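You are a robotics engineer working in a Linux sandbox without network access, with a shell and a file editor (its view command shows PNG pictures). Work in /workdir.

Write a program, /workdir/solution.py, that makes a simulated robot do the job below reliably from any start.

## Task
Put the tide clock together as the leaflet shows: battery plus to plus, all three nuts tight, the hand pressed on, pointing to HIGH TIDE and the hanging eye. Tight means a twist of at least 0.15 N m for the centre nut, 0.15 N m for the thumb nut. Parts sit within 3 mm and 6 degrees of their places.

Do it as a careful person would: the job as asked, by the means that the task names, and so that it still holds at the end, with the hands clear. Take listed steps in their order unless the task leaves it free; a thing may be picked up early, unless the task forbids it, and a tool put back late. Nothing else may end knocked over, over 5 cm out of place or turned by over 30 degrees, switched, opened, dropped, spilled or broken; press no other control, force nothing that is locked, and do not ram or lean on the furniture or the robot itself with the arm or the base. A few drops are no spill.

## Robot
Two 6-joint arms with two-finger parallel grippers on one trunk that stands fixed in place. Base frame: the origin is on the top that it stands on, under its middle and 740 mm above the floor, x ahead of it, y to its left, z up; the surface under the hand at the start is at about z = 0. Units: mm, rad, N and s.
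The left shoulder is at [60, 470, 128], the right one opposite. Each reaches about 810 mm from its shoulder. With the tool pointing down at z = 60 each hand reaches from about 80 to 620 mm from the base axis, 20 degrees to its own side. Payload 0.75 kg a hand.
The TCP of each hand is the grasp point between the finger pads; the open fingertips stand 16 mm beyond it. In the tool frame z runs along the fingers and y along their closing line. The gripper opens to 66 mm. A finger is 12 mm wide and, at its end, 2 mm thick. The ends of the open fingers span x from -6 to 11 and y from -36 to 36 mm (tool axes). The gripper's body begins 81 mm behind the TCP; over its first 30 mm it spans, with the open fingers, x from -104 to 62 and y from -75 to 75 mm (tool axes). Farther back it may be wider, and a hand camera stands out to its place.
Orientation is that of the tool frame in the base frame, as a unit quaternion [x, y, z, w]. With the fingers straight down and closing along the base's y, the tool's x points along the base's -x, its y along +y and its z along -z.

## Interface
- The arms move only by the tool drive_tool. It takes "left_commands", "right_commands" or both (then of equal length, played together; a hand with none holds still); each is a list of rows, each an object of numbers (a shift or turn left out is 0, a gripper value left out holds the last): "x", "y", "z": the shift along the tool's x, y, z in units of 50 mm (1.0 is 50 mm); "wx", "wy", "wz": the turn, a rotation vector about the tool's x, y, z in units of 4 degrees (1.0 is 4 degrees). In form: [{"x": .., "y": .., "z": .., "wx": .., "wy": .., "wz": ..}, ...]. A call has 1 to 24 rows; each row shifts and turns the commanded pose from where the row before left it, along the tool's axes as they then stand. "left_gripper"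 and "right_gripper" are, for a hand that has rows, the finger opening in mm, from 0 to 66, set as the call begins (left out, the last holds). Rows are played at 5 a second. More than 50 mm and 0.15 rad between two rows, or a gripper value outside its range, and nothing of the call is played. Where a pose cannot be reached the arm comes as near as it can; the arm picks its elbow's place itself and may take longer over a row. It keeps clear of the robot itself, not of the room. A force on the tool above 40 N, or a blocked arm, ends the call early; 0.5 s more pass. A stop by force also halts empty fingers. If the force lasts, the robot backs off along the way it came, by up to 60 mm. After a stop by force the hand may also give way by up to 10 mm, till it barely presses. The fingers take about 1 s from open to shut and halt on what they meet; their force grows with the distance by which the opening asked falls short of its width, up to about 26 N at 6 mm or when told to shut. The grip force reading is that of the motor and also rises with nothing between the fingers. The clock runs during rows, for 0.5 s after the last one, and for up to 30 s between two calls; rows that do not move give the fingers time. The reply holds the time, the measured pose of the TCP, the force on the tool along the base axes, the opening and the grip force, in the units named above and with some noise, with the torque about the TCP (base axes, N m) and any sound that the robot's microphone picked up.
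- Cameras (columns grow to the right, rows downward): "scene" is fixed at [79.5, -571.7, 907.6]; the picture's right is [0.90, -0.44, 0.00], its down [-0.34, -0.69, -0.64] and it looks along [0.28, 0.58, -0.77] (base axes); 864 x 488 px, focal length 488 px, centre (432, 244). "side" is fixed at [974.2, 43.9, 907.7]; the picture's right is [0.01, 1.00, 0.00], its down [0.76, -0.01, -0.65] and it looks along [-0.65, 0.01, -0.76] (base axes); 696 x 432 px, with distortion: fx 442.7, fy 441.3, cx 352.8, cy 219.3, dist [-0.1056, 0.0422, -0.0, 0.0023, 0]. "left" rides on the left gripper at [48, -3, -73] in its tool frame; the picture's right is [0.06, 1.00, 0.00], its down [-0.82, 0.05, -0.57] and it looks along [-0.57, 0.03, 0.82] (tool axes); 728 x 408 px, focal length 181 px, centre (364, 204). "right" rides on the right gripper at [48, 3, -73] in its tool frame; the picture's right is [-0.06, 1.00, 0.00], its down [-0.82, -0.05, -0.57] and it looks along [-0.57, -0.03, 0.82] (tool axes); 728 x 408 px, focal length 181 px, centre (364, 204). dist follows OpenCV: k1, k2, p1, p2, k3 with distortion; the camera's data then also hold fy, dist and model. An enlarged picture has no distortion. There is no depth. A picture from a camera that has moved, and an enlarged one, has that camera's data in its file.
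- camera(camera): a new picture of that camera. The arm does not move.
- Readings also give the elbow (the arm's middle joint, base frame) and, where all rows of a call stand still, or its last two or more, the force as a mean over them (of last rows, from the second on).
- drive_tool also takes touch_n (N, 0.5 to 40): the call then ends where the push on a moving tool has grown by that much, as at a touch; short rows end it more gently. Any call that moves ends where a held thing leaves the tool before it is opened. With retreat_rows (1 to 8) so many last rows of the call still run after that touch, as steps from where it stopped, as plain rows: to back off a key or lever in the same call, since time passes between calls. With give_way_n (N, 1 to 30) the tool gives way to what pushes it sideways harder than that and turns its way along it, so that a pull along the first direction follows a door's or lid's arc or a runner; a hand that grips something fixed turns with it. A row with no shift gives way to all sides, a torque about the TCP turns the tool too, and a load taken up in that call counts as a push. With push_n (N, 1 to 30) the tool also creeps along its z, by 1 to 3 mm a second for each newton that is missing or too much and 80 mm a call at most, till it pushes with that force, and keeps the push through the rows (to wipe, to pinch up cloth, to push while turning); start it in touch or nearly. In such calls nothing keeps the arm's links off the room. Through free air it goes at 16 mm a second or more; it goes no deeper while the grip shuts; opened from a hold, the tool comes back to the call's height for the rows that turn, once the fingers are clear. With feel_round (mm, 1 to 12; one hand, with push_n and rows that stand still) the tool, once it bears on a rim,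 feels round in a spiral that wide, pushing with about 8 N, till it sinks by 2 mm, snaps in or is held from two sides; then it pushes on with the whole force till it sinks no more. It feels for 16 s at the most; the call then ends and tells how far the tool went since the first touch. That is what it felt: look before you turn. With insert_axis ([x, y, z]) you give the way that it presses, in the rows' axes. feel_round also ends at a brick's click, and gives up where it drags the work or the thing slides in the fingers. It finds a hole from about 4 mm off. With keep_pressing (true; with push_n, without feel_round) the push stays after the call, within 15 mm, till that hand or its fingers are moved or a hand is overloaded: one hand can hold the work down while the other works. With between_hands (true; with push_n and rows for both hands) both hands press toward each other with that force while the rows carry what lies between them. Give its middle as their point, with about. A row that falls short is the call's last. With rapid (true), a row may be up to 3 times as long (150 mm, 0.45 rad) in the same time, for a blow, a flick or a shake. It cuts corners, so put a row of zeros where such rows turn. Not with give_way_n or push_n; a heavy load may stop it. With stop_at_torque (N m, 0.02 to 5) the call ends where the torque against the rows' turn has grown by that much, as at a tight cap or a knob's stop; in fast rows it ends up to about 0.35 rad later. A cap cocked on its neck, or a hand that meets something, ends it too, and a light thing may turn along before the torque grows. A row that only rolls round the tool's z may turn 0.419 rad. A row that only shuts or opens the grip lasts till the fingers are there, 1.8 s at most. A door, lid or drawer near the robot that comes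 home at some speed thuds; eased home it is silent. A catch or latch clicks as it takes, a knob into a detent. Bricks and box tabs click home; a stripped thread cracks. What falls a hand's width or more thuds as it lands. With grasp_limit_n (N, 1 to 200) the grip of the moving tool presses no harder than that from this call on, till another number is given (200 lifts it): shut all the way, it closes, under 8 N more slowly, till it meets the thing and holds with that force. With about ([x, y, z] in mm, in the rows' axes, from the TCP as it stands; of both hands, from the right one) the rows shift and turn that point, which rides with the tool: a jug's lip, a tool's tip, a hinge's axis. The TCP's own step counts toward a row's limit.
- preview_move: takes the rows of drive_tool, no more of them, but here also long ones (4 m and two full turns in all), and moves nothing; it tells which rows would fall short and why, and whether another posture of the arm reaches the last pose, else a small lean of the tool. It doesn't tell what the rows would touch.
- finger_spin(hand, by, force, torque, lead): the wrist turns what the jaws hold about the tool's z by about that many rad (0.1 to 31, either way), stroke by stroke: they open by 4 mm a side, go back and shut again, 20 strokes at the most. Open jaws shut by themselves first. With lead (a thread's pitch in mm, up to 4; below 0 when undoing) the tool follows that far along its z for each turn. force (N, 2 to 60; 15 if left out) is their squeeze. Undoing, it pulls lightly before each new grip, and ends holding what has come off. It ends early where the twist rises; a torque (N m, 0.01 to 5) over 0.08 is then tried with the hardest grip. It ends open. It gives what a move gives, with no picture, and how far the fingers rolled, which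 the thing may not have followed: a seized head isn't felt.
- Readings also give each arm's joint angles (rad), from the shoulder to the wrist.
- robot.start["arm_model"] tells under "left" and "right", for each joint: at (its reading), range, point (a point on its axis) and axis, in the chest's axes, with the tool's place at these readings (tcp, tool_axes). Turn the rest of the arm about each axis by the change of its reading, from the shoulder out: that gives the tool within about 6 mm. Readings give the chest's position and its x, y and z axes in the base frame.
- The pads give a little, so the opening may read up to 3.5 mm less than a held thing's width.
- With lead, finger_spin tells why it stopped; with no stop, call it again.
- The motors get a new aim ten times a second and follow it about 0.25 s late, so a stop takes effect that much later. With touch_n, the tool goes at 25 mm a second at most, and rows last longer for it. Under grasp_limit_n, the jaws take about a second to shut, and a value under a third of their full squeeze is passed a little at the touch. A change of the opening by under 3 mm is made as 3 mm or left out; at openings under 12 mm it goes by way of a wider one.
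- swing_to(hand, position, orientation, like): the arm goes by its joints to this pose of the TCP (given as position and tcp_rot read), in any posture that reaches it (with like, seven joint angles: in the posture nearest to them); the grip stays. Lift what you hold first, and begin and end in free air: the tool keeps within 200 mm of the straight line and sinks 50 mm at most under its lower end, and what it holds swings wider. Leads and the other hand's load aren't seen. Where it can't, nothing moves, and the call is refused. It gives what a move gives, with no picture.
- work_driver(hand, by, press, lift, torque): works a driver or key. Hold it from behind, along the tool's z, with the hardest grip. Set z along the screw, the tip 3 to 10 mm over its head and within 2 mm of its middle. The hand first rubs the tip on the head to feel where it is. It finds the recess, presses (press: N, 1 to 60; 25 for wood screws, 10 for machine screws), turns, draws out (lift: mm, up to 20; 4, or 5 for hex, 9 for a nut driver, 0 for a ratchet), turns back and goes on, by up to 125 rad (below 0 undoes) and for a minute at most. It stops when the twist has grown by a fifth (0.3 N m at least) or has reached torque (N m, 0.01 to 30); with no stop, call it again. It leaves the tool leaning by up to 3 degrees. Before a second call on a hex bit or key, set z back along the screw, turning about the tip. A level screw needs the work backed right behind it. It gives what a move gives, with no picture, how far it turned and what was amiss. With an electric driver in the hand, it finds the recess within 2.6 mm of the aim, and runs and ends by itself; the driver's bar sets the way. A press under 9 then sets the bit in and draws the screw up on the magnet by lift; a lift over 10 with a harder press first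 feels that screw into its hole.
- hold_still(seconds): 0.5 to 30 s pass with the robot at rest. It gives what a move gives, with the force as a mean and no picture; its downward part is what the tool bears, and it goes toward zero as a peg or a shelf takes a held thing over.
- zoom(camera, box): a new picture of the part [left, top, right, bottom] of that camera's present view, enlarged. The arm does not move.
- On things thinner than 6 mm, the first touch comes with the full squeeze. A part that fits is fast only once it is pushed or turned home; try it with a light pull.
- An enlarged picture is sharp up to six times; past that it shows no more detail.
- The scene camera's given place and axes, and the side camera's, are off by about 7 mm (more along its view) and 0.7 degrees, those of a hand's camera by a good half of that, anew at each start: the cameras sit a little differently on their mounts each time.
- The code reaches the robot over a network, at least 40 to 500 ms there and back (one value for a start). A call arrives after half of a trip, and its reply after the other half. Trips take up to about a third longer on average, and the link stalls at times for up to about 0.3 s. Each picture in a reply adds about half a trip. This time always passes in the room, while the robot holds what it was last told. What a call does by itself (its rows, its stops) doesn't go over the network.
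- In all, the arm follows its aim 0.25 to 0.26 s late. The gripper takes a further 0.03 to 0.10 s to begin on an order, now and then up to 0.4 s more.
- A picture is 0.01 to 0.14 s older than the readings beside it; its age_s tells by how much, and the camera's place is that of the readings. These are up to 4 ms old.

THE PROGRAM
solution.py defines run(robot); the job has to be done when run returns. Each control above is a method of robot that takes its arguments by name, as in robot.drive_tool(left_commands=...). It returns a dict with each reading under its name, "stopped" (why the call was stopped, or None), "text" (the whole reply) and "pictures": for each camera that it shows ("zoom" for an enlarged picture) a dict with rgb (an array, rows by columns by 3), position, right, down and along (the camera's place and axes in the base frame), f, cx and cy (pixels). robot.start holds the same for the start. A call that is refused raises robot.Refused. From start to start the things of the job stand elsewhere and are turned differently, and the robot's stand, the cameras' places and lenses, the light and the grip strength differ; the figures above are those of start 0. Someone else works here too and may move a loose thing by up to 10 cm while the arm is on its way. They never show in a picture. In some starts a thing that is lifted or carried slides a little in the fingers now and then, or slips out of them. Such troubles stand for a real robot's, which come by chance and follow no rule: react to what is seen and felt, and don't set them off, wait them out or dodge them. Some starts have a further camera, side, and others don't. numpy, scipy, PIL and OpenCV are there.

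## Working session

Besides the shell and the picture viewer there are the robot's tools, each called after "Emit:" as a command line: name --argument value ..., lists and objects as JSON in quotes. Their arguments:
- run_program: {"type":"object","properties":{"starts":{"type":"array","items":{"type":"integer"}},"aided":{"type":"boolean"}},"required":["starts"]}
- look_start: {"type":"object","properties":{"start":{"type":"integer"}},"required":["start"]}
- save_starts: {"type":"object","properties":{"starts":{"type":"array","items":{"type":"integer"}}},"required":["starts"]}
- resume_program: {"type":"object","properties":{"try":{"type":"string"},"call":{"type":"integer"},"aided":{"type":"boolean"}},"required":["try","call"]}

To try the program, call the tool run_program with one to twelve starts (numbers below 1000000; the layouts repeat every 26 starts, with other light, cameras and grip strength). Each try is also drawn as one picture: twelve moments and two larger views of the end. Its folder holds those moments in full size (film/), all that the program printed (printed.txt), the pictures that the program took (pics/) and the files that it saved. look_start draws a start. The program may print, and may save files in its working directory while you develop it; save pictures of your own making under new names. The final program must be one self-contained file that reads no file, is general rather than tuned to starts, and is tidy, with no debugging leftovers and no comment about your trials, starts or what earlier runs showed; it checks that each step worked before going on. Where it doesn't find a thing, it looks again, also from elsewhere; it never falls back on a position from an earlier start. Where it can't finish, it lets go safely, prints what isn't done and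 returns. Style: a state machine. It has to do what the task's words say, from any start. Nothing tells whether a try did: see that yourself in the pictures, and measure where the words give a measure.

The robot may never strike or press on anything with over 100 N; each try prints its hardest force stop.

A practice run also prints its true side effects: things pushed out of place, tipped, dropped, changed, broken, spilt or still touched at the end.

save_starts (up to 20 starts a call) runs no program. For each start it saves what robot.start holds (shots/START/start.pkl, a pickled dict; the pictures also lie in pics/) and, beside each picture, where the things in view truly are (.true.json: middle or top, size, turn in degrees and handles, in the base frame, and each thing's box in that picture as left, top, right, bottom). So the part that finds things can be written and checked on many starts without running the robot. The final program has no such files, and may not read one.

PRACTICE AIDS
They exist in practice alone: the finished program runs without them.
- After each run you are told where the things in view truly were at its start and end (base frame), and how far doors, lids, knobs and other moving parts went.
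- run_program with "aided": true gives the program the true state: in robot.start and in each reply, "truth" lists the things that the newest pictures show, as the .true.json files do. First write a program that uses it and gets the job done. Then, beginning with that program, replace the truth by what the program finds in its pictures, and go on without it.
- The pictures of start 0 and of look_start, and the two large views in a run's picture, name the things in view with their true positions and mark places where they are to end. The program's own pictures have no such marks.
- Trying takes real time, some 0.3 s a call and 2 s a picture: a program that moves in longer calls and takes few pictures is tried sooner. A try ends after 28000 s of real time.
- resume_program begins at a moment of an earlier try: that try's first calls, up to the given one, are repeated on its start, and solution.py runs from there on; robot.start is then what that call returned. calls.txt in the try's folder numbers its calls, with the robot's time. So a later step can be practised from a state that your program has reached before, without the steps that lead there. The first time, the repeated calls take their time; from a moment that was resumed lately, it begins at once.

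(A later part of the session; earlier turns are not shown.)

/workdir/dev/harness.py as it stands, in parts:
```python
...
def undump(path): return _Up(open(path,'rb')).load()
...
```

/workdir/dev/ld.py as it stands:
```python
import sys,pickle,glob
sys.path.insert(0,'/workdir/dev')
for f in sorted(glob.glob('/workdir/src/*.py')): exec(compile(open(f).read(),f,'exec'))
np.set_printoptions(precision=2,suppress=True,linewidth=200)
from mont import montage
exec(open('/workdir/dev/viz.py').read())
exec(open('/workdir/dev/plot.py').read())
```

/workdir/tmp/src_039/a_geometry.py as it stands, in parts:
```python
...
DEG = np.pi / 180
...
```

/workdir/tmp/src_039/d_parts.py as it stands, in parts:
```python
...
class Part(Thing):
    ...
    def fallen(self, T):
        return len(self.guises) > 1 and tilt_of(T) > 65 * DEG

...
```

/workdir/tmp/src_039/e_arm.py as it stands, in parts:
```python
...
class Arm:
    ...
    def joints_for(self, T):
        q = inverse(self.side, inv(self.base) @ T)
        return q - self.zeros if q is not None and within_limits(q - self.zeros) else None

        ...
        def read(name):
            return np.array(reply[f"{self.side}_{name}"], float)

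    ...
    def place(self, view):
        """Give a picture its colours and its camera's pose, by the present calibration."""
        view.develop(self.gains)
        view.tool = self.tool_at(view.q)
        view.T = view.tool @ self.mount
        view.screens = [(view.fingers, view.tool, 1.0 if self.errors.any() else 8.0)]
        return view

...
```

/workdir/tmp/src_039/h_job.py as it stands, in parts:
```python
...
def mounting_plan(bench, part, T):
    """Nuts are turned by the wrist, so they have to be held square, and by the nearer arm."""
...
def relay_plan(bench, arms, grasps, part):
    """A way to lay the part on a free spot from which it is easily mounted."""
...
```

```bash
cd /workdir; sed -n 420,510p src/h_job.py; cat src/g_bench.py
```

```text
    def bear_on_nut(self):
        """Grip the nut and lean on it, so that the back doesn't turn along."""
        self.arm.lower(self.nut_grip(PAD_MIDDLE), (0.9, 1))
        self.arm.grip(0)
        self.arm.bear(12)
        self.part.fast = False

    def leave_nut(self):
        """The centre nut may have dragged the dial round, so that is checked again."""
        self.heights, self.dial_in_doubt = [], False
        if self.part is self.bench.centre_nut:
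            self.bench.set_mounted(self.bench.dial, False)
        self.arm.withdraw()
        return State.LOCATE_BACK

    def screw(self):
        """One stroke of the wrist, for as long as the nut is off its seat and goes down."""
        arm, heights = self.arm, self.heights
        heights.append(self.sight_nut())
        eighths = int(8 * (heights[-1] - 0.7) / self.part.pitch)
        if eighths < 1 or len(heights) > 2 and heights[-3] - heights[-1] < 0.5:
            return self.leave_nut() if self.dial_in_doubt else State.TIGHTEN
        if np.any(arm.miss(self.nut_grip(0)) > (1.8, 2)):
            arm.lower(self.nut_grip(0), (0.9, 1.2))
        arm.roll(EIGHTH * min(eighths, (WRIST_END - arm.aim[5]) // EIGHTH), 0)
        self.drags.append(arm.torque[2])
        self.wind_back()
        return State.SCREW

    def tighten(self):
        """Twist in short steps till the torque is reached, or the jaws can't hold any more."""
        nut, arm = self.part, self.arm
        self.bear_on_nut()
        floor = (self.bench.back.T @ nut.seats[0])[2, 3] + 1.2
        twists, flats, spent = [0.0], arm.opening, False
        while max(twists) < TIGHT and not spent and arm.aim[5] < 2.6:
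            arm.twist(np.clip((TIGHT + 0.03 - twists[-1]) / TWIST_RATE, 0.08, 0.06 * len(twists) + 0.1), NUT_AXLE)
            twist = arm.torque[2] - np.median(self.drags)
            if twist > REQUIRED:
                arm.drive([arm.aim] * 3)
                twist = (twist + arm.torque[2] - np.median(self.drags)) / 2
            twists.append(twist)
            flats = min(flats, arm.opening)
            spent = (arm.opening > flats + 0.4 or apply(arm.tool, 16 * Z)[2] < floor
                     or sum(twist > REQUIRED for twist in twists) > 4)
        margin = max(0.05 - 0.025 * nut.failed_twists, 0)
        nut.fast = max(twists) >= (REQUIRED + margin if spent else TIGHT)
        nut.failed_twists += spent and not nut.fast
        self.note_flats()
        return self.leave_nut()

    def loosen(self):
        """Undo the centre nut a little, so that the dial can be turned."""
        self.part, self.wound = self.bench.centre_nut, self.wound % EIGHTH
        self.sight_nut()
        self.bear_on_nut()
        self.arm.twist(-3 * EIGHTH, NUT_AXLE)
        self.note_flats()
        return self.leave_nut()

    # ---- when something went wrong, and the end

    def recover(self):
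        bench, part, arm = self.bench, self.part, self.arm
        if part is None:
            return State.SURVEY
        if arm and arm.held and arm.opening > max(self.plan.grasp.width - 5, 1):
            self.misses += 1
            arm.rise(np.clip(150 - arm.tool[2, 3], 10, HOVER))
            return State.LOCATE_BACK if self.plan.seat is not None and self.misses % 3 else self.start_over()
        if arm and arm.held:
            part.T, arm.held = part.lying(apply(arm.tool @ part.in_hand, part.face) * [1, 1, 0], 0), None
        for arm in bench.arms:
            arm.withdraw()
        return State.LOCATE_BACK

    def finish(self):
        for arm in self.bench.arms:
            for action in (arm.set_down, arm.withdraw, arm.park):
                with suppress(Exception):
                    action()
        undone = [part.name for part in self.bench.parts if not part.mounted]
        print(f"Not done: {', '.join(undone)}." if undone else "The tide clock is put together.")
        return State.END


def run(robot):
    job = Job(robot)
    while job.state is not State.END:
        job.step()


# --------------------------------------------------------------- the bench

SURVEY_SPOTS = {"right": [(x, -220, 0) for x in (510, 320, 130)],
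                "left": [(x, 420, 0) for x in (130, 320, 510)] + [(x, 120, 0) for x in (510, 320, 130)]}


class Bench:
    """The arms, the things on the table, and the ways of finding out where they are."""

    def __init__(self, robot):
        self.stand = Thing("stand", stand_shape(), 2000, np.eye(4))
        self.leaflet, self.back, self.clock_shape = make_leaflet(), make_back(), back_shape()
        self.boards, self.parts = [make_board(), make_board()], make_parts()
        self.movement, self.dial, self.centre_nut, self.hand = self.parts[1:5]
        self.works = make_works(self.movement, self.dial)
        self.things = [self.stand, self.leaflet, self.back, *self.boards, *self.parts, self.works]
        self.arms = left, right = [Arm(robot, side, self.things) for side in ("left", "right")]
        left.other, right.other = right, left
        self.views = []

    def lookalikes(self, part):
        """The other loose nuts: from afar one may be taken for another."""
        nuts = [nut for nut in self.parts if nut.is_nut and not nut.mounted]
        return [nut for nut in nuts if part in nuts and nut is not part and nut.T is not None]

    def nearest_seat(self, part, T):
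        return min(part.seats, key=lambda seat: norm(between(self.back.T @ seat, T)[3:]))

    def offset(self, part, T):
        """How pose T differs from the part's seat: mm aside, mm above, tilt and turn."""
        seat = self.back.T @ self.nearest_seat(part, T)
        height = (apply(T, part.guides) - apply(seat, part.guides))[:, 2].max()
        return norm((T - seat)[:2, 3]), height, tilt_of(T @ inv(seat)), yaw_of(T @ inv(seat))

    def set_mounted(self, part, mounted):
        """A mounted part counts as a piece of the back."""
        if mounted:
            seat, yaw = self.nearest_seat(part, part.T), self.offset(part, part.T)[3]
            part.seat, part.T = upright(seat[:3, 3], yaw) @ pose(seat), None
        else:
            part.T = self.back.T @ part.seat
        part.mounted = mounted
        self.clock_shape.carry([(p.shape, p.seat) for p in self.parts if p.mounted])
        self.back.shape.carry(self.clock_shape.riders, loose=(self.movement.shape, self.dial.shape))

    def unite(self, last):
        """The parts up to this one are fast on the movement: they go on as one part, the works."""
        works, (movement, *fastened) = self.works, self.parts[1:self.parts.index(last) + 1]
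        works.shape.carry(works.shape.riders + [(p.shape, inv(movement.seat) @ p.seat) for p in fastened])
        works.T = self.back.T @ movement.seat
        self.parts[1:2 + len(fastened)] = [works]
        self.set_mounted(works, True)

    def doubt_movement(self, handled):
        """The movement lies loose in its pocket. After work over it, it or its dial has to be checked again."""
        for part in (self.works, self.dial, self.movement):
            if part in self.parts and part.mounted:
                if part is not handled:
                    self.set_mounted(part, False)
                break

    def arm_for(self, point):
        return min(self.arms, key=lambda arm: norm(point - SHOULDER[arm.side]))

    def screen(self, views, target):
        """Mark in the views what the other known things cover."""
        open_to_view = (target, *self.boards, *self.lookalikes(target))
        covers = [(t.shape, t.T, 1.5) for t in self.things if t.T is not None and t not in open_to_view]
        for view in views:
            view.screens = view.screens[:1] + covers
            held = view.arm.held
            if held and held is not target:
                view.screens.append((held.shape, view.tool @ held.in_hand, 1.5))
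        return views

    def peer(self, target, spot, radius, distance, aside=0.0, unlike=()):
        """Look at a spot from where the view is clear; if possible, unlike other views and with a bent elbow."""
        arms = sorted(self.arms, key=lambda arm: norm(spot - SHOULDER[arm.side]))
        for choosy, lean, farther, arm, turned in product((True, False), (0, 0.25, 0.5), (1, 1.35, 1.8), arms,
                                                          (0, 0.6, -0.6, 1.2, -1.2, 2, -2)):
            way = spot - SHOULDER[arm.side]
            T = arm.vantage(spot, distance * farther, np.arctan2(way[1], way[0]) + turned, lean, aside)
            eye = apply(T, arm.mount[:3, 3])
            fresh = all(v.arm is arm and norm(unit(eye - spot) - unit(v.T[:3, 3] - spot)) > 0.33 for v in unlike)
            blocked = self.stand.shape.hides(spot[None] + 60 * unit(eye - spot), eye, -10)[0]
            clear = not blocked and arm.clearance(T, OPEN) > 25
            if clear and (not choosy or fresh and arm.joints_for(T)[2] > 0.55) and arm.route(T):
                arm.travel(T, rest=4)
                return self.screen([arm.look(spot, radius)], target)[0]
        raise Trouble(f"no camera can get a view of {spot.round()}")

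    def survey(self):
        """Picture the whole table from high up."""
        self.views = []
        for arm in self.arms[::-1]:
            high, views = shift(z=90) @ arm.home, []
            arm.travel(high, rest=0)
            for spot in SURVEY_SPOTS[arm.side]:
                for lean, yaw in product((0, 0.2, 0.4, 0.6), (0, np.pi, 0.5, -0.5, 1, -1)):
                    T = arm.vantage(np.array(spot), 400, yaw, lean)
                    if arm.clearance(T, OPEN) > 25 and arm.joints_for(T)[4] < 2:
                        arm.travel(T, rest=3)
                        views.append(arm.picture(np.array([182, 0, 546, 204])))
                        break
            arm.gains = colour_gains(views)
            self.views += map(arm.place, views)
            arm.travel(high, rest=0)

    def find(self, thing, least=0.3):
        """Place a thing by the survey alone."""
        thing.T = next((T for mark, T in candidates(self.screen(self.views, thing), thing, 6 + 6 * thing.is_nut)
                        if mark > least and not (thing.is_nut and self.spoken_for(thing, T))), None)

    def spoken_for(self, nut, T):
        """Whether what looks like a nut here is another nut, or the hanging eye."""
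        return self.claims(nut, T) or norm((apply(T, nut.face) - apply(self.back.T, EYE_X * X))[:2]) < 14

    def claims(self, part, T):
        """The lookalikes that are thought to lie at this pose."""
        return [nut for nut in self.lookalikes(part) if norm((nut.spot - apply(T, part.face))[:2]) < 18]

    def find_fixture(self, thing, least):
        self.find(thing, least)
        if thing.T is None:
            raise Trouble(f"the {thing.name} isn't to be seen")
        thing.T = upright(thing.T[:3, 3] * [1, 1, 0], yaw_of(thing.T))

    def chart(self):
        """Place all things that aren't on their seats yet by the survey, the big ones first."""
        loose = [part for part in sorted(self.parts, key=lambda part: -part.extent)
                 if not part.mounted and (part.T is None or self.offset(part, part.T)[0] > 10)]
        for part in loose:
            part.T = None
        for view in self.views:
            view.arm.place(view)
        self.find_fixture(self.leaflet, 0.5)
        for board, (_, T) in zip(self.boards, candidates(self.views, self.boards[0], 10)):
            board.T = upright(T[:3, 3] * [1, 1, 0], yaw_of(T))
        for part in loose:
            self.find(part)

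    def calibrate(self, arm, freedom):
        """Look at the fingers, then at the back from all sides, and fit the arm's errors."""
        rng = np.random.default_rng(0)
        back, fingers, sightings = self.back, None, []
        for _, T in zip(range(16), calibration_poses(arm, back.spot)):
            if len(sightings) == 9:
                break
            if not arm.route(T):
                continue
            arm.travel(T, rest=4)
            fingers = fingers or sight_fingers(arm, rng)
            view = arm.look(back.spot, 100 if sightings else 130)
            sighting = sight_back(view, back, rng)
            if fingers and sighting:
                sightings.append(sighting)
                back.T = fit_errors(arm, fingers, sightings, back.T, freedom)
        if len(sightings) < 5:
            raise Trouble(f"the {arm.side} arm could not be calibrated")

    def near_back(self, T):
        return norm((T - self.back.T)[:2, 3]) < 130

    def possible(self, part, T):
        """No part hovers beside the back, and none lies in the leaflet, which shows pictures of them."""
        hovers = part.lowest(T) > part.level + 8 and not self.near_back(T)
        return not hovers and self.leaflet.shape.distance(apply(inv(self.leaflet.T) @ T, [part.core]))[0] > 6

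    def inspect(self, part, guess):
        """Look closely, from two sides, where a part is thought to be. Its pose, if it is there."""
        spot = apply(guess, part.face)
        aside = 0.28 + 0.008 * max(arm.held.extent if arm.held else 0 for arm in self.arms)
        views = []
        for way in (-1, 1):
            views.append(self.peer(part, spot, part.extent + 14, 150 + part.extent, way * aside, views))
        mark, T = close_fit(views, part, guess, LEDGES if part.seats and self.near_back(guess) else (0,))
        each = min(fit([view], part.shape, T, spread(0.5, 1), 1).share for view in views)
        needed = np.interp(norm(apply(T, part.face) - spot), (2, 4), (0.25, 0.55) if part is self.back else (0.4, 0.52))
        if min(mark, each + 0.05) < needed or not self.possible(part, T):
            return None
        rivals = [nut for nut in self.parts if part.is_nut and nut.is_nut and not nut.mounted and nut.name != part.name]
        if rivals and mark < CLEAR + 0.1 and close_fit(views, rivals[0], T)[0] > mark:
            return None
        return part.at_rest(T)

    def leads(self, part):
        """Where to look for a part: where it was, on its seat, around there, on the back, all over the table."""
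        def sighted(views, lifts, count):
            found = candidates(views, part, 4 + len(views), lifts)
            return [T for mark, T in found if mark > 0.2 and self.possible(part, T)][:count]

        def on_back():
            yield self.back.T @ part.seats[0] @ shift(z=part.thread)
            yield from sighted([self.peer(part, self.back.spot, self.back.extent, 230)], LEDGES, 3)

        if part.T is not None:
            yield part.T
            for aside in (-0.1, 0.1):
                yield from sighted([self.peer(part, part.spot, 120 + part.extent, 330, aside)], (0,), 2)
                if aside < 0 and part.seats and self.near_back(part.T):
                    yield from on_back()
        yield from (nut.T for nut in self.lookalikes(part))
        self.survey()
        self.chart()
        yield from sighted(self.screen(self.views, part), (0,), 4)
        if part.seats:
            yield from on_back()

    def locate(self, part):
        for guess in self.leads(part):
            T = self.inspect(part, guess)
            if T is not None:
                for nut in self.claims(part, T):
                    nut.T = part.T
                part.T = T
                return
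        raise Trouble(f"the {part.name} isn't to be seen")

    def glance(self, arm, thing, prior, strays):
        """Fit a thing anew from where the arm now stands. Tells whether it is still there."""
        views = self.screen([arm.look(thing.spot, thing.extent + 4)], thing)
        guesses = [thing.T] + [shift(x, y) @ thing.T for x in strays for y in strays]
        found = max((fit(views, thing.shape, T, prior, 3.5, thing.T) for T in guesses), key=lambda f: f.count)
        if found.share > 0.5:
            thing.T = thing.at_rest(found.T)
        return found.share > 0.5

    def watch_back(self, arm):
        """See that the back is still where it was. If so, this arm's view of it is the one to go by."""
        back = self.back
        views = self.screen([arm.look(back.spot, back.extent)], back)
        still = fit(views, self.clock_shape, back.T, spread((1, 1, 0.05), 0.003), 2)
        moved = fit(views, self.clock_shape, back.T, spread((10, 10, 0.3), (0.01, 0.01, 8)), 10)
        apart = np.any(np.abs(between(back.T, moved.T)) > np.repeat([2, 3 * DEG], 3))
        if still.share < 0.45 or apart and moved.count > 1.1 * still.count + 10:
            raise Trouble("the back isn't as it was")
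        back.T = nudge(back.T, between(back.T, still.T) * [1, 1, 1, 0, 0, 0] * ramp(still.count, 0, 250))

    def watch_load(self, arm):
        """See how the held part sits between the fingers: most likely as it did, or as it was taken."""
        def worth(f):
            jump = min(norm(between(T, f.T) / np.repeat([6, 12 * DEG], 3)) for T in (expected, taken))
            return f.count * f.share * (1 - 0.2 * ramp(jump, 0.3, 1))

        part = arm.held
        view = arm.look(apply(arm.tool @ part.in_hand, part.shape.hull), 8)
        expected, taken = view.tool @ part.in_hand, view.tool @ part.as_taken
        pads = inv(part.in_hand) @ shift(2, 0, 12)
        found = max((fit([view], part.shape, T, spread(4, 8), 3, expected) for T in (expected, taken)), key=worth)
        for mm, degrees, count in ((1, 2, 8), (3, 8, 16), (4, 12, 16), (1.5, 3, 8), (0.7, 1.5, 8)):
            fits = [fit([view], part.shape, T @ inv(pads), spread(4, 8), 3, expected)
                    for T in jittered(found.T @ pads, mm, degrees, count)]
            found = max(found, *fits, key=worth)
        if found.share < 0.5 or arm.opening < 1:
            raise Trouble(f"the {part.name} isn't to be seen in the fingers")
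        part.in_hand = inv(view.tool) @ found.T

    def free_spots(self, radius):
        """Level places where the survey saw nothing and nothing is known to be."""
        tops = [TopView(view, 4, 2, TABLE_LOW, TABLE_HIGH) for view in self.screen(self.views, None)]
        points = tops[0].points
        nearest = np.argmin([norm(points - view.T[:3, 3], axis=2) + 1e4 * ~top.shown
                             for view, top in zip(self.views, tops)], axis=0)
        plain = np.choose(nearest, [top.shown & (np.max(top.edges(), axis=0) < 0.6) for top in tops])
        room = 2 * cv2.distanceTransform(np.pad(plain, 1).astype(np.uint8), cv2.DIST_L2, 5)[1:-1, 1:-1]
        spots = points[::8, ::8][room[::8, ::8] > radius] * [1, 1, 0]
        for board in self.boards:
            if board.T is not None:
                spots[board.shape.distance(apply(inv(board.T), spots)) < 0, 2] = BOARD_TOP
        return spots
```

```bash
cd /workdir; cat src/a_geometry.py; cat lg.sh mk.sh; ls runs | tail -30
```

```text
"""Put the tide clock together: battery, movement, dial, centre nut, hand, rim, two thumb nuts.

The hand cameras survey the table, and each arm is calibrated on the clock's back. Then
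each part is found by fitting its model to pictures, picked up, watched in the fingers,
put on its seat, and checked there. The state machine is the class Job, at the end.

Units are mm, rad and N; a pose is a 4 x 4 matrix, in the base frame unless said otherwise.
"""

from collections import Counter
from contextlib import suppress
from enum import Enum, auto
from functools import lru_cache
from itertools import product
from operator import itemgetter

import cv2
import numpy as np
from scipy.optimize import least_squares
from scipy.spatial.transform import Rotation

# ---------------------------------------------------------------- geometry

X, Y, Z = np.eye(3)
DEG = np.pi / 180
norm = np.linalg.norm


def unit(v):
    return v / norm(v, axis=-1, keepdims=True)


def ramp(x, a, b):
    return np.clip((x - a) / (b - a), 0, 1)


def turn(rotvec):
    return cv2.Rodrigues(np.array(rotvec, float))[0]


def rotvec(R):
    return Rotation.from_matrix(R[:3, :3]).as_rotvec()


def pose(R=np.eye(3), p=(0, 0, 0)):
    T = np.eye(4)
    T[:3, :3], T[:3, 3] = R[:3, :3], p
    return T


def shift(x=0, y=0, z=0):
    return pose(p=(x, y, z))


def spin(axis, angle):
    return pose(turn(axis * angle))


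def inv(T):
    return pose(T[:3, :3].T, -T[:3, 3] @ T[:3, :3])


def apply(T, points):
    return np.asarray(points, float) @ T[:3, :3].T + T[:3, 3]


def nudge(T, step):
    """T shifted by step[:3] and turned by step[3:], in its own axes."""
    return T @ pose(turn(step[3:]), step[:3])


def between(A, B):
    """The step that nudges A into B."""
    D = inv(A) @ B
    return np.r_[D[:3, 3], rotvec(D)]


def yaw_of(T):
    return np.arctan2(T[1, 0] - T[0, 1], T[0, 0] + T[1, 1])


def tilt_of(T):
    return np.arccos(np.clip(T[2, 2], -1, 1))


def upright(p, yaw=0.0):
    return pose(turn(Z * yaw), p)


def angles(count):
    return np.arange(count) * 2 * np.pi / count


def ring(radius, z, arc=(0, 360), count=16):
    a = np.linspace(*arc, count, endpoint=False) * DEG
    return np.c_[radius * np.cos(a), radius * np.sin(a), 0 * a + z]


def grid(xs, ys, zs):
    return np.array([(x, y, z) for x in xs for y in ys for z in zs], float)


# -------------------------------------------------------------- kinematics

SHOULDER = {"left": np.array([60.0, 470, 128]), "right": np.array([60.0, -470, 128])}
JOINT_SIGNS = {"left": np.array([-1, 1, 1, -1, 1, -1]), "right": np.ones(6)}
UPPER_ARM, FOREARM, HAND_LENGTH = np.array([59.55, 0, 300]), 300.0, 199.7
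JOINT_AXES = (Z, Y, Y, Z, Y, Z)
LINKS = (0 * Z, UPPER_ARM, FOREARM * Z, 0 * Z, 0 * Z, HAND_LENGTH * Z)
JOINT_LOW = np.array([-3.0, -1.75, 0.33, -3.0, -1.78, -3.0])
JOINT_HIGH = np.array([3.0, 1.18, 3.0, 3.0, 2.15, 3.0])
JOINT_STIFFNESS = np.array([150, 400, 550, 70, 140, 22])      # N m per rad
DOWN = spin(Y, np.pi)


def link_frames(side, q):
    """The frame at the far end of each link; the last one is the tool's."""
    T, frames = pose(p=SHOULDER[side]), []
    for axis, link, angle in zip(JOINT_AXES, LINKS, q):
        R = turn(axis * angle)
        T = T @ pose(R, R @ link)
        frames.append(T)
    return frames


def forward(side, q):
    return link_frames(side, q)[-1]


def inverse(side, T):
    """Elbow-up joint angles for a tool pose, or None if it is too far away."""
    wrist = T[:3, 3] - HAND_LENGTH * T[:3, 2] - SHOULDER[side]
    upper, reach = norm(UPPER_ARM), norm(wrist)
    cosine = (reach ** 2 - upper ** 2 - FOREARM ** 2) / (2 * upper * FOREARM)
    if abs(cosine) >= 1:
        return None
    bend, crank = np.arccos(cosine), np.arctan2(UPPER_ARM[0], UPPER_ARM[2])
    waist = np.arctan2(wrist[1], wrist[0])
    shoulder = (np.arctan2(norm(wrist[:2]), wrist[2]) - crank
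                - np.arctan2(FOREARM * np.sin(bend), upper + FOREARM * cosine))
    elbow = bend + crank
    W = (turn(Z * waist) @ turn(Y * (shoulder + elbow))).T @ T[:3, :3]
    return np.array([waist, shoulder, elbow, np.arctan2(W[1, 2], W[0, 2]),
                     np.arccos(np.clip(W[2, 2], -1, 1)), np.arctan2(W[2, 1], -W[2, 0])])


def within_limits(q):
    return q is not None and bool(np.all(q > JOINT_LOW) and np.all(q < JOINT_HIGH))


def jacobian(side, q, point):
    """Speed of a point riding on the tool, and the tool's rate of turn, per joint."""
    frames = link_frames(side, q)
    axes = np.array([T[:3, :3] @ axis for T, axis in zip(frames, JOINT_AXES)])
    pivots = np.array([SHOULDER[side]] + [T[:3, 3] for T in frames[:-1]])
    return np.c_[np.cross(axes, point - pivots), axes].T
#!/bin/bash
# lg.sh run pattern [from [to]]
grep -E "$2" /workdir/runs/$1/out.txt | sed 's/  */ /g; s/\[ /[/g; s/ \]/]/g' | awk -F'[][ ]' -v a=${3:-0} -v b=${4:-99999} '$2+0>=a && $2+0<=b || $1!=""' | cut -c1-${W:-220}
#!/bin/bash
# mk.sh [python lines appended]
cd /workdir; cat src/*.py dev/harness.py dev/hooks.py > solution.py; for a in "$@"; do if [ -f "$a" ]; then cat "$a"; else echo "$a"; fi >> solution.py; done; python3 -c "exec(open('solution.py').read()); make_parts()"
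031_start140
032_start140
033_start140
034_start140
035_start140
036_start13
036_start14
036_start15
036_start16
036_start17
036_start18
036_start19
036_start20
036_start21
036_start22
036_start23
036_start24
038_start136
039_start1000
039_start13
039_start17
039_start21
039_start40
039_start41
039_start42
039_start44
039_start45
039_start46
039_start48
039_start49
```

```bash
cd /workdir; grep -n -i "blocked" runs/039_start49/out.txt | head; W=200 ./lg.sh 039_start49 '.' 423 470 | head -90
```

```text
393:[447 1105]    < drive_tool {'stopped': 'stopped in row 6 (right hand): the arm was blocked'}
394:[447 1105] TROUBLE the right arm was stopped: stopped in row 6 (right hand): the arm was blocked; the commanded pose is now the measured one
[423 1045] inspect rim [371.11 -202.16 8.09 12.65 0.] marks [0.92] [[365, -208, 27, -78]]
[423 1045] ===== CHECK rim cpu 208
[423 1045] ===== PLAN_PICK rim cpu 208
[423 1045] plan rim direct 2.84 right lean 20 19.5 [339.65 111.32 18.38 7.24 0.]
[423 1045] ===== PICK rim cpu 209
[425 1052] glance rim True 0.95 437 [-0.21 -0.2 0.14 0. 0. -0.02]
[426 1054] grip 20 19.4
[427 1057] descend right [1.05 1.74 -0.75 -0.11 0.18 0.1] F [0.5 0.9 2.]
[428 1060] descend right [0.43 -2.13 1.69 -0.2 0.27 -0.13] F [0.4 0. 2.2]
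[429 1063] descend right [-0.57 0.22 0.13 0.16 0.08 -0.09] F [0.4 0.3 2.1]
[430 1064] grip 0 3.5
[432 1067] load rim 0.86 change [-0.95 -1.92 -1.2 -1.14 -0.81 2.68] vs plan [0.48 0.05 -0.3 0.13 0.14 -2.78] w 3.5
[432 1067] ===== CARRY rim cpu 210
[434 1072] load rim 0.84 change [-0.09 -0.2 -0.24 -0.21 -0.04 0.13] vs plan [0.5 0.08 -0.24 0.26 0.24 -2.96] w 3.5
[435 1072] stands None 0.84 399 [-0.34 -0.49 -0.02] [[345, 106, 35, -84]]
[435 1072] ===== ALIGN rim cpu 212
[436 1077] descend right [7.49 0.72 8. 0.25 1.36 -0.4] F [1. 0.9 -1.1]
[437 1080] descend right [-2.03 -2.02 1.4 0.05 -0.14 -0.1] F [-0.2 1.3 -1.5]
[438 1083] descend right [0.95 1.46 -0.22 -0.12 0.27 -0.22] F [0.9 1.7 -2.4]
[439 1086] descend right [-0.28 0.1 0.5 0.2 -0.11 0.04] F [1.2 2.2 -2.5]
[440 1089] descend right [1.24 -2.11 0.32 0.12 0.07 0.2] F [1.4 1.7 -2.2]
[441 1092] descend right [-1.87 1.27 1.11 -0.09 -0.01 0.08] F [0.9 0.5 -2.1]
[442 1096] descend right [3.66 -0.46 7.52 0.46 0.48 0.15] F [1.9 5.1 -2.3]
[443 1099] descend right [-0.96 -0.04 -2.9 -0.05 -0.19 -0.09] F [-0.1 1. -1.6]
[444 1099] load rim 0.81 change [-0.15 -0.23 -0.1 -0.48 0.31 -0.07] vs plan [0.38 0.14 -0.29 0.46 0.79 -2.96] w 3.5
[445 1099] TROUBLE the back isn't as it was
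[445 1099] ===== RECOVER rim cpu 213
[446 1103] ===== LOCATE_BACK rim cpu 213
[447 1105] < drive_tool {'stopped': 'stopped in row 6 (right hand): the arm was blocked'}
[447 1105] TROUBLE the right arm was stopped: stopped in row 6 (right hand): the arm was blocked; the commanded pose is now the measured one
[447 1105] ===== RECOVER rim cpu 213
[448 1107] ===== LOCATE_BACK rim cpu 213
[455 1119] inspect back [338.82 108.71 -0.47 6.63 0.] marks [0.86] [[344, 104, 35, -84]]
[455 1119] ===== CARRY rim cpu 220
[458 1135] load rim 0.81 change [-0.05 0.08 0.05 0.12 0.15 -0.06] vs plan [0.43 0.09 -0.19 0.31 0.83 -2.84] w 3.5
[459 1135] stands None 0.77 389 [0.02 -0.07 0.01] [[344, 104, 35, -84]]
[459 1135] ===== ALIGN rim cpu 221
[460 1140] descend right [6.48 -0.02 10.69 0.12 1.37 -0.5] F [1.6 1.2 -2.4]
[461 1143] descend right [3.36 0.56 4.95 0.11 0.24 -0.03] F [2.9 5. -1.4]
[462 1147] descend right [-2.65 -0.32 -5.57 0.12 -0.26 -0.2] F [0.8 0.9 -2.]
[463 1150] descend right [-0.5 -0.22 -1.54 0.08 0.02 0.33] F [0.8 1.3 -2.3]
[464 1153] descend right [0.11 -1.15 -2.34 0.08 -0.06 0.07] F [0.1 0.4 -2.4]
[465 1156] descend right [-2.24 0.31 1.27 0.02 -0.08 -0.29] F [1.4 1. -1.7]
[466 1159] descend right [2.53 0.62 2.93 0.08 0.4 -0.14] F [1. 1.6 -2.]
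[467 1162] descend right [-1.69 0.14 -2.59 0.01 -0.13 0.29] F [0.7 0.7 -1.1]
[468 1165] descend right [-1.05 1. -1.56 -0.18 -0.29 0.08] F [1.2 1.1 -2.1]
[469 1165] load rim 0.82 change [-0.03 -0.08 -0.06 -0.13 0.06 -0.06] vs plan [0.46 0.09 -0.21 0.39 0.95 -2.8] w 3.5
[470 1165] stands None 0.74 318 [-0.9 -1.64 0.03] [[344, 102, 35, -85]]
```

```bash
cd /workdir; cat dev/harness.py | head -120; cat dev/hooks.py | head -120; cat dev/off.py
```

```text
# ======================= dev harness =======================
import pickle as _pk,os as _os,time as _time,json as _json,sys as _sys,traceback as _tb,io as _io
np.set_printoptions(precision=2,suppress=True,linewidth=220);cv2.setNumThreads(1)
Shape.traced=[];Shape.loose=();Shape.__getstate__=lambda s:{**s.__dict__,"traced":[]}
_out=None;_H={}
def log(*a): print(f"[{_H['r'].n} {_H['r'].t:.0f}]",*a,file=_out)
D6=np.array([1,1,1,1/DEG,1/DEG,1/DEG])
def P(T): return None if T is None else np.r_[T[:3,3],yaw_of(T)/DEG,tilt_of(T)/DEG]
class _R:
    def __init__(s,r): s.r=r;s.start=r.start;s.Refused=r.Refused;s.n=0;s.t=0;s.truth=[];s.last=r.start
    def __getattr__(s,n):
        def f(**k):
            s.n+=1;r=getattr(s.r,n)(**k);s.t=r.get('t',s.t)
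            if r.get('truth'): s.truth=r['truth']
            if 'left_position' in r: s.last=r
            ex={a:b for a,b in r.items() if not a.startswith(('left_','right_','chest')) and a not in('t','text','pictures','truth') and b and 'joints allow' not in a and 'stops so' not in a and not a.startswith('stopped in')}
            if ex and n!='zoom': log('   <',n,str(ex).replace('; the commanded pose is now the measured one','').replace('tool went since the first touch','went'))
            return r
        return f
def truth(name): return [[round(x) for x in (*t['centre'],t.get('yaw'))] for t in _H['r'].truth if name in t['name'] and 'board' not in t['name']]
def _overlay(view,items):
    im=view.rgb[...,::-1].copy()
    for k,(shape,T) in enumerate(items):
        Q,_=shape.seen_from(apply(inv(T),view.T[:3,3]));Q=apply(T,Q)
        for u in view.project(Q[view.shows(Q)]): cv2.circle(im,(int(u[0]*16),int(u[1]*16)),9,[(0,255,0),(255,0,255)][k%2],-1,cv2.LINE_AA,4)
    return im
def snap(tag,views,items):
    _os.makedirs('o',exist_ok=True)
    for v in views: cv2.imwrite(f"o/{v.n:04d}_{tag.replace(' ','')}.jpg",_overlay(v,items),[1,92])
class _Pk(_pk.Pickler):
    def persistent_id(s,o):
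        if isinstance(o,_R): return ('robot',)
        if isinstance(o,type) and globals().get(o.__name__) is o and o.__module__==Job.__module__: return ('class',o.__name__)
        if isinstance(o,State): return ('state',o.name)
        if isinstance(o,View): return ('view',{k:v for k,v in o.__dict__.items() if k not in('rgb','smooth')})
class _Up(_pk.Unpickler):
    def persistent_load(s,i):
        if i[0]=='robot': return _H.get('r')
        if i[0]=='class': return globals()[i[1]]
        if i[0]=='state': return State.__members__.get(i[1],State.CHECK)
        v=View.__new__(View);v.__dict__=i[1];v.rgb=cv2.imread(v.file)[...,::-1].copy();v.smooth=cv2.GaussianBlur(v.rgb.astype(np.float32),(0,0),.8);return v
def dump(o,path):
    _os.makedirs(_os.path.dirname(path),exist_ok=True)
    with open(path,'wb') as f: _Pk(f).dump(o)
def undump(path): return _Up(open(path,'rb')).load()
def hook(owner,name,after=None,before=None):
    old=getattr(owner,name) if owner else globals()[name]
    def new(*a,**k):
        if before: before(*a,**k)
        r=old(*a,**k)
        if after: after(r,*a,**k)
        return r
    setattr(owner,name,new) if owner else globals().__setitem__(name,new)
def _pic(v,arm,box):
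    v.n=_H['r'].n;_os.makedirs('v',exist_ok=True);v.file=_os.path.abspath(f'v/{v.n:04d}.png');cv2.imwrite(v.file,v.rgb[...,::-1]);_H['views']=_H.get('views',[])[-1:]+[v]
def refresh(job):
    b=job.bench;fresh=Job(_H['r']);f=fresh.bench
    for old,new in zip(b.things,f.things):
        keep={k:old.__dict__[k] for k in('T','in_hand','mounted','seat','fast','failed_grasps','as_taken','failed_twists','shape') if k in old.__dict__};old.__class__=new.__class__;old.__dict__={**old.__dict__,**new.__dict__,**keep}
    if not hasattr(b,'works'):
        b.movement,b.hand=b.parts[1],b.parts[4];b.works=make_works(b.movement,b.dial);b.things.append(b.works);b.clock_shape=back_shape()
        for p in(b.centre_nut,b.hand):
            if p.mounted: b.unite(p)
    for a,f in((job,fresh),(b,fresh.bench),*zip(b.arms,fresh.bench.arms)):
        for k,v in f.__dict__.items(): a.__dict__.setdefault(k,v)
    if b.parts[0].mounted: b.set_mounted(b.parts[0],False);b.set_mounted(b.parts[0],True)
RESUME=None;STOP=lambda job:False;EXPERIMENT=None
def run(robot):
    global _out
    _out=open('out.txt','w',1);r=_H['r']=_R(robot);hook(Arm,'picture',_pic);hooks()
    if RESUME:
        job=undump(RESUME);r.n=int(_os.path.basename(RESUME).split('_')[0]);refresh(job)
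        for a in job.bench.arms: q=a.q;a.note(robot.start);log('resume dq',(a.q-q)*1e3)
    else: job=Job(r)
    _H['job']=job
    try:
        if EXPERIMENT: EXPERIMENT(job)
        while job.state is not State.END:
            name=job.part.name.replace(' ','') if job.part else ''
            log('=====',job.state.name,name,f'cpu {_time.process_time():.0f}');dump(job,f'ck/{r.n}_{job.state.name}_{name}.pkl')
            if STOP(job): break
            job.step()
    except Exception:
        log(_tb.format_exc());print(_tb.format_exc()[-600:])
    print('calls',r.n,'t',round(r.t),job.state.name,job.part and job.part.name)
def hooks():
    J=lambda:_H['job']
    hook(None,'fit_errors',lambda r,arm,f,S,*a: len(S)>=9 and not dump((arm.side,f,S,r,arm.errors),f'd/calib_{arm.side}.pkl') and log('calib',arm.side,P(r),arm.errors/ERROR_SIZES))
    hook(None,'candidates',lambda r,v,p,*a,**k: log('cand',p.name,[(round(float(m),2),apply(T,p.face).round().tolist()) for m,T in r[:3]]))
    def rel(b,p,T): s=b.nearest_seat(p,T);return between(b.back.T@pose(p=s[:3,3]),T@pose(s.T))*D6
    def insp(T,b,p,g):
        V=_H['views'];log('inspect',p.name,P(T),'marks',np.array(_H['marks'][-2:]),truth(p.name),*(('off',rel(b,p,T),truth('back')) if T is not None and len(p.seats) and b.offset(p,T)[0]<15 else ()));snap('insp'+p.name,V,[(p.shape,g if T is None else T)]);dump((V,p.name,g,T),f"d/{V[0].n}_insp.pkl")
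    hook(None,'close_fit',lambda r,*a:_H.__setitem__('marks',_H.get('marks',[])[-5:]+[r[0]]))
    hook(Bench,'inspect',insp,lambda *a:_H.__setitem__('marks',[]))
    def gl(ok,b,arm,t,*a):
        V=_H['views'][-1:];f=fit(V,t.shape,t.T,spread(.1,.1),.5);log('glance',t.name,ok,round(f.share,2),f.count,*((apply(inv(b.back.T),t.T[:3,3]),truth(t.name),truth('dial'),truth('back')) if J().state.name=='SCREW' and t.is_nut else (between(_H['gT'],t.T)*D6,)));snap('gl'+t.name,V,[(t.shape,t.T)]);dump((V,t.name,_H['gT'],t.T),f"d/{V[0].n}_gl.pkl")
    hook(Bench,'glance',gl,lambda b,arm,t,*a:_H.__setitem__('gT',t.T))
    def bs(ok,b,arm):
        V=_H['views'][-1:];t=b.back;f=fit(V,b.clock_shape,t.T,spread((1,1,.05),.003),2);log('stands',ok,round(f.share,2),f.count,between(_H['gT'],t.T)[:3],truth('back'));snap('stands',V,[(b.clock_shape,t.T)]);dump((V,t.name,_H['gT'],t.T),f"d/{V[0].n}_bs.pkl")
    hook(Bench,'watch_back',bs,lambda b,arm:_H.__setitem__('gT',b.back.T))
    def guard(nm):
        old=getattr(Job,nm)
        def new(j):
            try: return old(j)
            except Exception as e:
                if not isinstance(e,Trouble): log('BUG',_tb.format_exc())
                raise
        setattr(Job,nm,new)
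    for s in State:
        if s is not State.END: guard(s.name.lower())
    def wl(ok,b,arm):
        V=_H['views'][-1:];p=arm.held;f=fit(V,p.shape,V[0].tool@p.in_hand,spread(.1,.1),.5);log('load',p.name,round(f.share,2),'change',between(_H['ih'],p.in_hand)*D6,'vs plan',between(np.eye(4),p.in_hand@J().plan.grasp.T)*D6,'w',arm.opening);snap('load'+p.name,V,[(p.shape,V[0].tool@p.in_hand)]);dump((V,p.name,_H['ih'],p.in_hand),f"d/{V[0].n}_load.pkl")
    hook(Bench,'watch_load',wl,lambda b,arm:_H.__setitem__('ih',arm.held.in_hand))
    hook(Arm,'descend',lambda r,a,T,*x,**k: log('descend',a.side,between(T@shift(z=16),a.tool@shift(z=16))*D6,'F',a.force))
    hook(Job,'plan_pick',lambda r,j: log('plan',j.part.name,'relay' if j.plan.seat is None else 'direct',round(float(j.plan.cost),2),j.plan.arm.side,'lean',round(j.plan.grasp.lean/DEG),j.plan.opening,P(j.plan.place)))
    def off(a):
        p=a.held;b=J().bench;return ('off',rel(b,p,a.tool@p.in_hand)) if p and J().plan.seat is not None else ('tip',apply(inv(b.back.T)@a.tool,(0,0,16)))
    _H['off']=off
    for nm in('bear','roll','twist'): hook(Arm,nm,lambda r,a,*x,nm=nm,**k: log(nm,*[round(float(v),2) for v in x if np.isscalar(v)],*off(a),'F',a.force,'Mz',a.torque[2],'lag',round((a.aim-a.q)[5]*1e3),'w',a.opening,r or ''))
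    hook(Arm,'sink',None,lambda a,T:log('  stage0',*off(a),a.force))
    hook(Arm,'grip',lambda r,a,o,*x,**k: log('grip',round(o),a.opening))
    hook(Arm,'drive',lambda r,a,*x,**k: _sys._getframe(2).f_code.co_name in('sink','bear') and log('  stage',_sys._getframe(2).f_code.co_name,*off(a),a.force))
    class T2(Trouble):
        def __init__(s,m): super().__init__(m[:90]);log('TROUBLE',m[:150])
    globals()['Trouble']=T2
exec(open('/workdir/dev/ld.py').read());exec(open('/workdir/dev/harness.py').read())
import time
def ck(run,pat):
    f=sorted(glob.glob(f'/workdir/runs/{run}/ck/*{pat}*.pkl'),key=lambda f:int(f.split('/')[-1].split('_')[0]))[-1]
    job=undump(f);b=job.bench
    for old,new in zip([b.back,b.leaflet,*b.boards,*b.parts],[make_back(),make_leaflet(),make_board(),make_board(),*make_parts()]):
        keep={k:old.__dict__[k] for k in('T','in_hand','mounted','seat','fast','failed_grasps','as_taken','failed_twists') if k in old.__dict__};old.__dict__={**old.__dict__,**new.__dict__,**keep}
    return job
def ckn(run,n):
    num=lambda f:int(f.split('/')[-1].split('_')[0]);j=undump(max((c for c in glob.glob(f'/workdir/runs/{run}/ck/*.pkl') if num(c)<=n),key=lambda c:(num(c),'PLAN' in c)));b=j.bench
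    for o,new in zip([b.back,b.leaflet,*b.boards,*b.parts],[make_back(),make_leaflet(),make_board(),make_board(),*make_parts()]):
        o.__dict__={**new.__dict__,**{x:o.__dict__[x] for x in('T','in_hand','mounted','seat','fast')}}
    b.back.shape.carry([(p.shape,p.seat) for p in b.parts if p.mounted]);return j
```

```bash
cd /workdir; ls runs/039_start49; grep -n -E "^ *44[4-9]" runs/039_start49/calls.txt | cut -c1-900; for r in runs/036_start* runs/039_start*; do echo $r $(grep -h "plan rim" $r/out.txt 2>/dev/null | sed 's/\[[^]]*\]//g' | tr '\n' ';'); done
```

```text
calls.txt
ck
d
film
film.png
o
out.txt
pics
printed.txt
solution.py
v
444:444 1099.0 s zoom
445:445 1100.5 s zoom
446:446 1102.9 s drive_tool
447:447 1104.7 s drive_tool
448:448 1106.6 s drive_tool
449:449 1107.7 s swing_to
runs/036_start13
runs/036_start14
runs/036_start15
runs/036_start16
runs/036_start17
runs/036_start18
runs/036_start19
runs/036_start20
runs/036_start21
runs/036_start22
runs/036_start23
runs/036_start24
runs/039_start1000 plan rim direct 2.7 right lean 20 19.5 ;
runs/039_start13 plan rim direct 1.44 right lean 0 19.5 ;
runs/039_start17 plan rim direct 2.56 right lean 20 19.5 ;
runs/039_start21 plan rim direct 2.1 right lean 10 19.5 ;
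runs/039_start40 plan rim direct 0.97 right lean 0 19.5 ; plan rim direct 0.95 right lean 0 19.5 ;
runs/039_start41 plan rim direct 2.12 right lean 10 19.5 ;
runs/039_start42 plan rim direct 2.07 right lean 10 19.5 ;
runs/039_start44 plan rim direct 0.28 right lean 0 19.5 ;
runs/039_start45 plan rim direct 3.49 right lean 20 19.5 ; plan rim direct 3.3 right lean 20 19.5 ;
runs/039_start46 plan rim direct 2.72 right lean 20 19.5 ; plan rim direct 0.18 left lean 0 19.5 ;
runs/039_start48 plan rim direct 2.28 right lean 10 19.5 ;
runs/039_start49 plan rim direct 2.84 right lean 20 19.5 ;
```

```bash
cd /workdir; cat > dev/t_relay.py <<'E'
exec(open('/workdir/dev/off.py').read())
for run in sorted(glob.glob('/workdir/runs/039_start*')):
    for f in sorted(glob.glob(run+'/ck/*PLAN_PICK*.pkl'),key=lambda f:int(f.split('/')[-1].split('_')[0])):
        if not any(k in f for k in sys.argv[1:]): continue
        j=undump(f);b=j.bench;p=j.part
        if p.fallen(p.T): continue
        d=mounting_plan(b,p,p.T)
        if d.arm is None: print(f[-45:],'none');continue
        q=d.arm.joints_for(d.place@d.grasp.T);q0=d.arm.joints_for(p.T@d.grasp.T)
        s=''
        if d.cost>1.5:
            t=time.time();r=relay_plan(b,b.arms,p.grasps,p);s=f'relay {r.cost:.2f} {r.arm and r.arm.side} {r.arm and r.place[:3,3].round()} {time.time()-t:.1f}s'
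        print(f.split('runs/')[1],f'{d.cost:.2f}',d.arm.side,round(d.grasp.lean/DEG),'place q',q[1:3],'pick q',q0[1:3],s)
E
python3 dev/t_relay.py rim movement dial
```

```text
039_start1000/ck/115_PLAN_PICK_movement.pkl 0.33 left 0 place q [0.45 1.57] pick q [-0.21  2.52] 
039_start1000/ck/149_PLAN_PICK_dial.pkl 0.10 left 0 place q [0.41 1.57] pick q [0.17 2.01] 
039_start1000/ck/407_PLAN_PICK_rim.pkl 2.70 right 20 place q [0.81 0.9 ] pick q [0.09 2.13] relay inf None None 0.5s
039_start13/ck/140_PLAN_PICK_movement.pkl 0.50 left 0 place q [0.51 1.47] pick q [0.23 1.98] 
039_start13/ck/179_PLAN_PICK_dial.pkl 0.12 left 0 place q [0.48 1.46] pick q [0.12 2.08] 
039_start13/ck/477_PLAN_PICK_rim.pkl 1.44 right 0 place q [0.84 0.81] pick q [0.17 1.97] 
039_start17/ck/116_PLAN_PICK_movement.pkl 0.25 left 0 place q [0.46 1.54] pick q [-0.17  2.47] 
039_start17/ck/154_PLAN_PICK_dial.pkl 0.07 left 0 place q [0.43 1.55] pick q [0.2  1.98] 
039_start17/ck/483_PLAN_PICK_rim.pkl 2.56 right 20 place q [0.79 0.93] pick q [0.2  1.98] relay 2.65 right [ 546. -396.    0.] 10.8s
039_start21/ck/124_PLAN_PICK_movement.pkl 0.24 left 0 place q [0.49 1.49] pick q [0.34 1.78] 
039_start21/ck/170_PLAN_PICK_dial.pkl 0.08 left 0 place q [0.45 1.49] pick q [0.18 2.  ] 
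039_start21/ck/461_PLAN_PICK_rim.pkl 2.10 right 10 place q [0.85 0.83] pick q [0.15 2.03] relay inf None None 0.5s
039_start40/ck/120_PLAN_PICK_movement.pkl 0.41 left 0 place q [0.49 1.5 ] pick q [-0.26  2.55] 
039_start40/ck/158_PLAN_PICK_dial.pkl 0.18 left 0 place q [0.46 1.49] pick q [0.13 2.08] 
039_start40/ck/450_PLAN_PICK_rim.pkl 0.97 right 0 place q [0.81 0.87] pick q [0.72 1.06] 
039_start40/ck/510_PLAN_PICK_movement.pkl 0.45 left 0 place q [0.43 1.51] pick q [0.43 1.51] 
039_start40/ck/550_PLAN_PICK_rim.pkl 0.95 right 0 place q [0.81 0.87] pick q [0.72 1.07] 
039_start41/ck/144_PLAN_PICK_movement.pkl 0.31 left 0 place q [0.41 1.63] pick q [0.02 2.25] 
039_start41/ck/191_PLAN_PICK_dial.pkl 0.14 left 0 place q [0.37 1.63] pick q [0.19 1.99] 
039_start41/ck/444_PLAN_PICK_rim.pkl 2.12 right 10 place q [0.82 0.86] pick q [0.62 1.26] relay 1.27 right [ 98. 148.   0.] 15.8s
039_start42/ck/120_PLAN_PICK_movement.pkl 0.30 left 0 place q [0.52 1.46] pick q [0.24 1.94] 
039_start42/ck/167_PLAN_PICK_dial.pkl 0.13 left 0 place q [0.48 1.47] pick q [0.09 2.13] 
039_start42/ck/418_PLAN_PICK_rim.pkl 2.07 right 10 place q [0.83 0.83] pick q [0.4  1.63] relay 0.72 right [130. 132.   0.] 12.5s
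039_start44/ck/124_PLAN_PICK_movement.pkl 0.57 left 0 place q [0.54 1.41] pick q [-0.17  2.5 ] 
039_start44/ck/168_PLAN_PICK_dial.pkl 0.18 left 0 place q [0.5  1.41] pick q [0.21 1.95] 
039_start44/ck/607_PLAN_PICK_rim.pkl 0.28 right 0 place q [0.71 1.05] pick q [0.44 1.56] 
039_start45/ck/131_PLAN_PICK_movement.pkl 0.98 left 0 place q [0.46 1.55] pick q [-0.42  2.69] 
039_start45/ck/172_PLAN_PICK_dial.pkl 0.14 left 0 place q [0.43 1.54] pick q [0.06 2.17] 
039_start45/ck/506_PLAN_PICK_rim.pkl 3.49 right 20 place q [0.86 0.81] pick q [0.24 1.92] relay 3.28 right [  82. -236.    0.] 25.6s
039_start45/ck/635_PLAN_PICK_rim.pkl 3.30 right 20 place q [0.84 0.84] pick q [0.25 1.91] relay 3.13 right [  82. -236.    0.] 26.0s
039_start46/ck/133_PLAN_PICK_movement.pkl 0.45 left 0 place q [0.45 1.55] pick q [0.3  1.88] 
039_start46/ck/204_PLAN_PICK_movement.pkl 0.43 left 0 place q [0.45 1.55] pick q [0.04 2.26] 
039_start46/ck/240_PLAN_PICK_dial.pkl 0.23 left 0 place q [0.42 1.55] pick q [0.15 2.04] 
039_start46/ck/478_PLAN_PICK_rim.pkl 2.72 right 20 place q [0.81 0.9 ] pick q [0.28 1.86] relay 1.14 right [130. 148.   0.] 1.7s
039_start46/ck/523_PLAN_PICK_rim.pkl 0.18 left 0 place q [0.4  1.58] pick q [0.41 1.48] 
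039_start46/ck/570_PLAN_PICK_movement.pkl 0.38 left 0 place q [0.4  1.55] pick q [0.33 1.66] 
039_start48/ck/117_PLAN_PICK_movement.pkl 3.91 left -32 place q [0.34 1.86] pick q [-0.03  2.47] relay 3.25 left [264. 650.   0.] 2.7s
039_start48/ck/154_PLAN_PICK_dial.pkl 0.11 left 0 place q [0.43 1.53] pick q [0.15 2.04] 
039_start48/ck/445_PLAN_PICK_rim.pkl 2.28 right 10 place q [0.86 0.78] pick q [0.24 1.89] relay 4.94 left [578. 500.   0.] 5.0s
039_start49/ck/134_PLAN_PICK_movement.pkl 2.05 left -10 place q [0.58 1.35] pick q [-0.27  2.58] relay 1.26 left [466. 587.   0.] 2.2s
039_start49/ck/174_PLAN_PICK_dial.pkl 0.17 left 0 place q [0.43 1.52] pick q [0.16 2.03] 
039_start49/ck/423_PLAN_PICK_rim.pkl 2.84 right 20 place q [0.81 0.91] pick q [0.15 2.05] relay 2.28 right [ 98. 164.   0.] 6.0s
```

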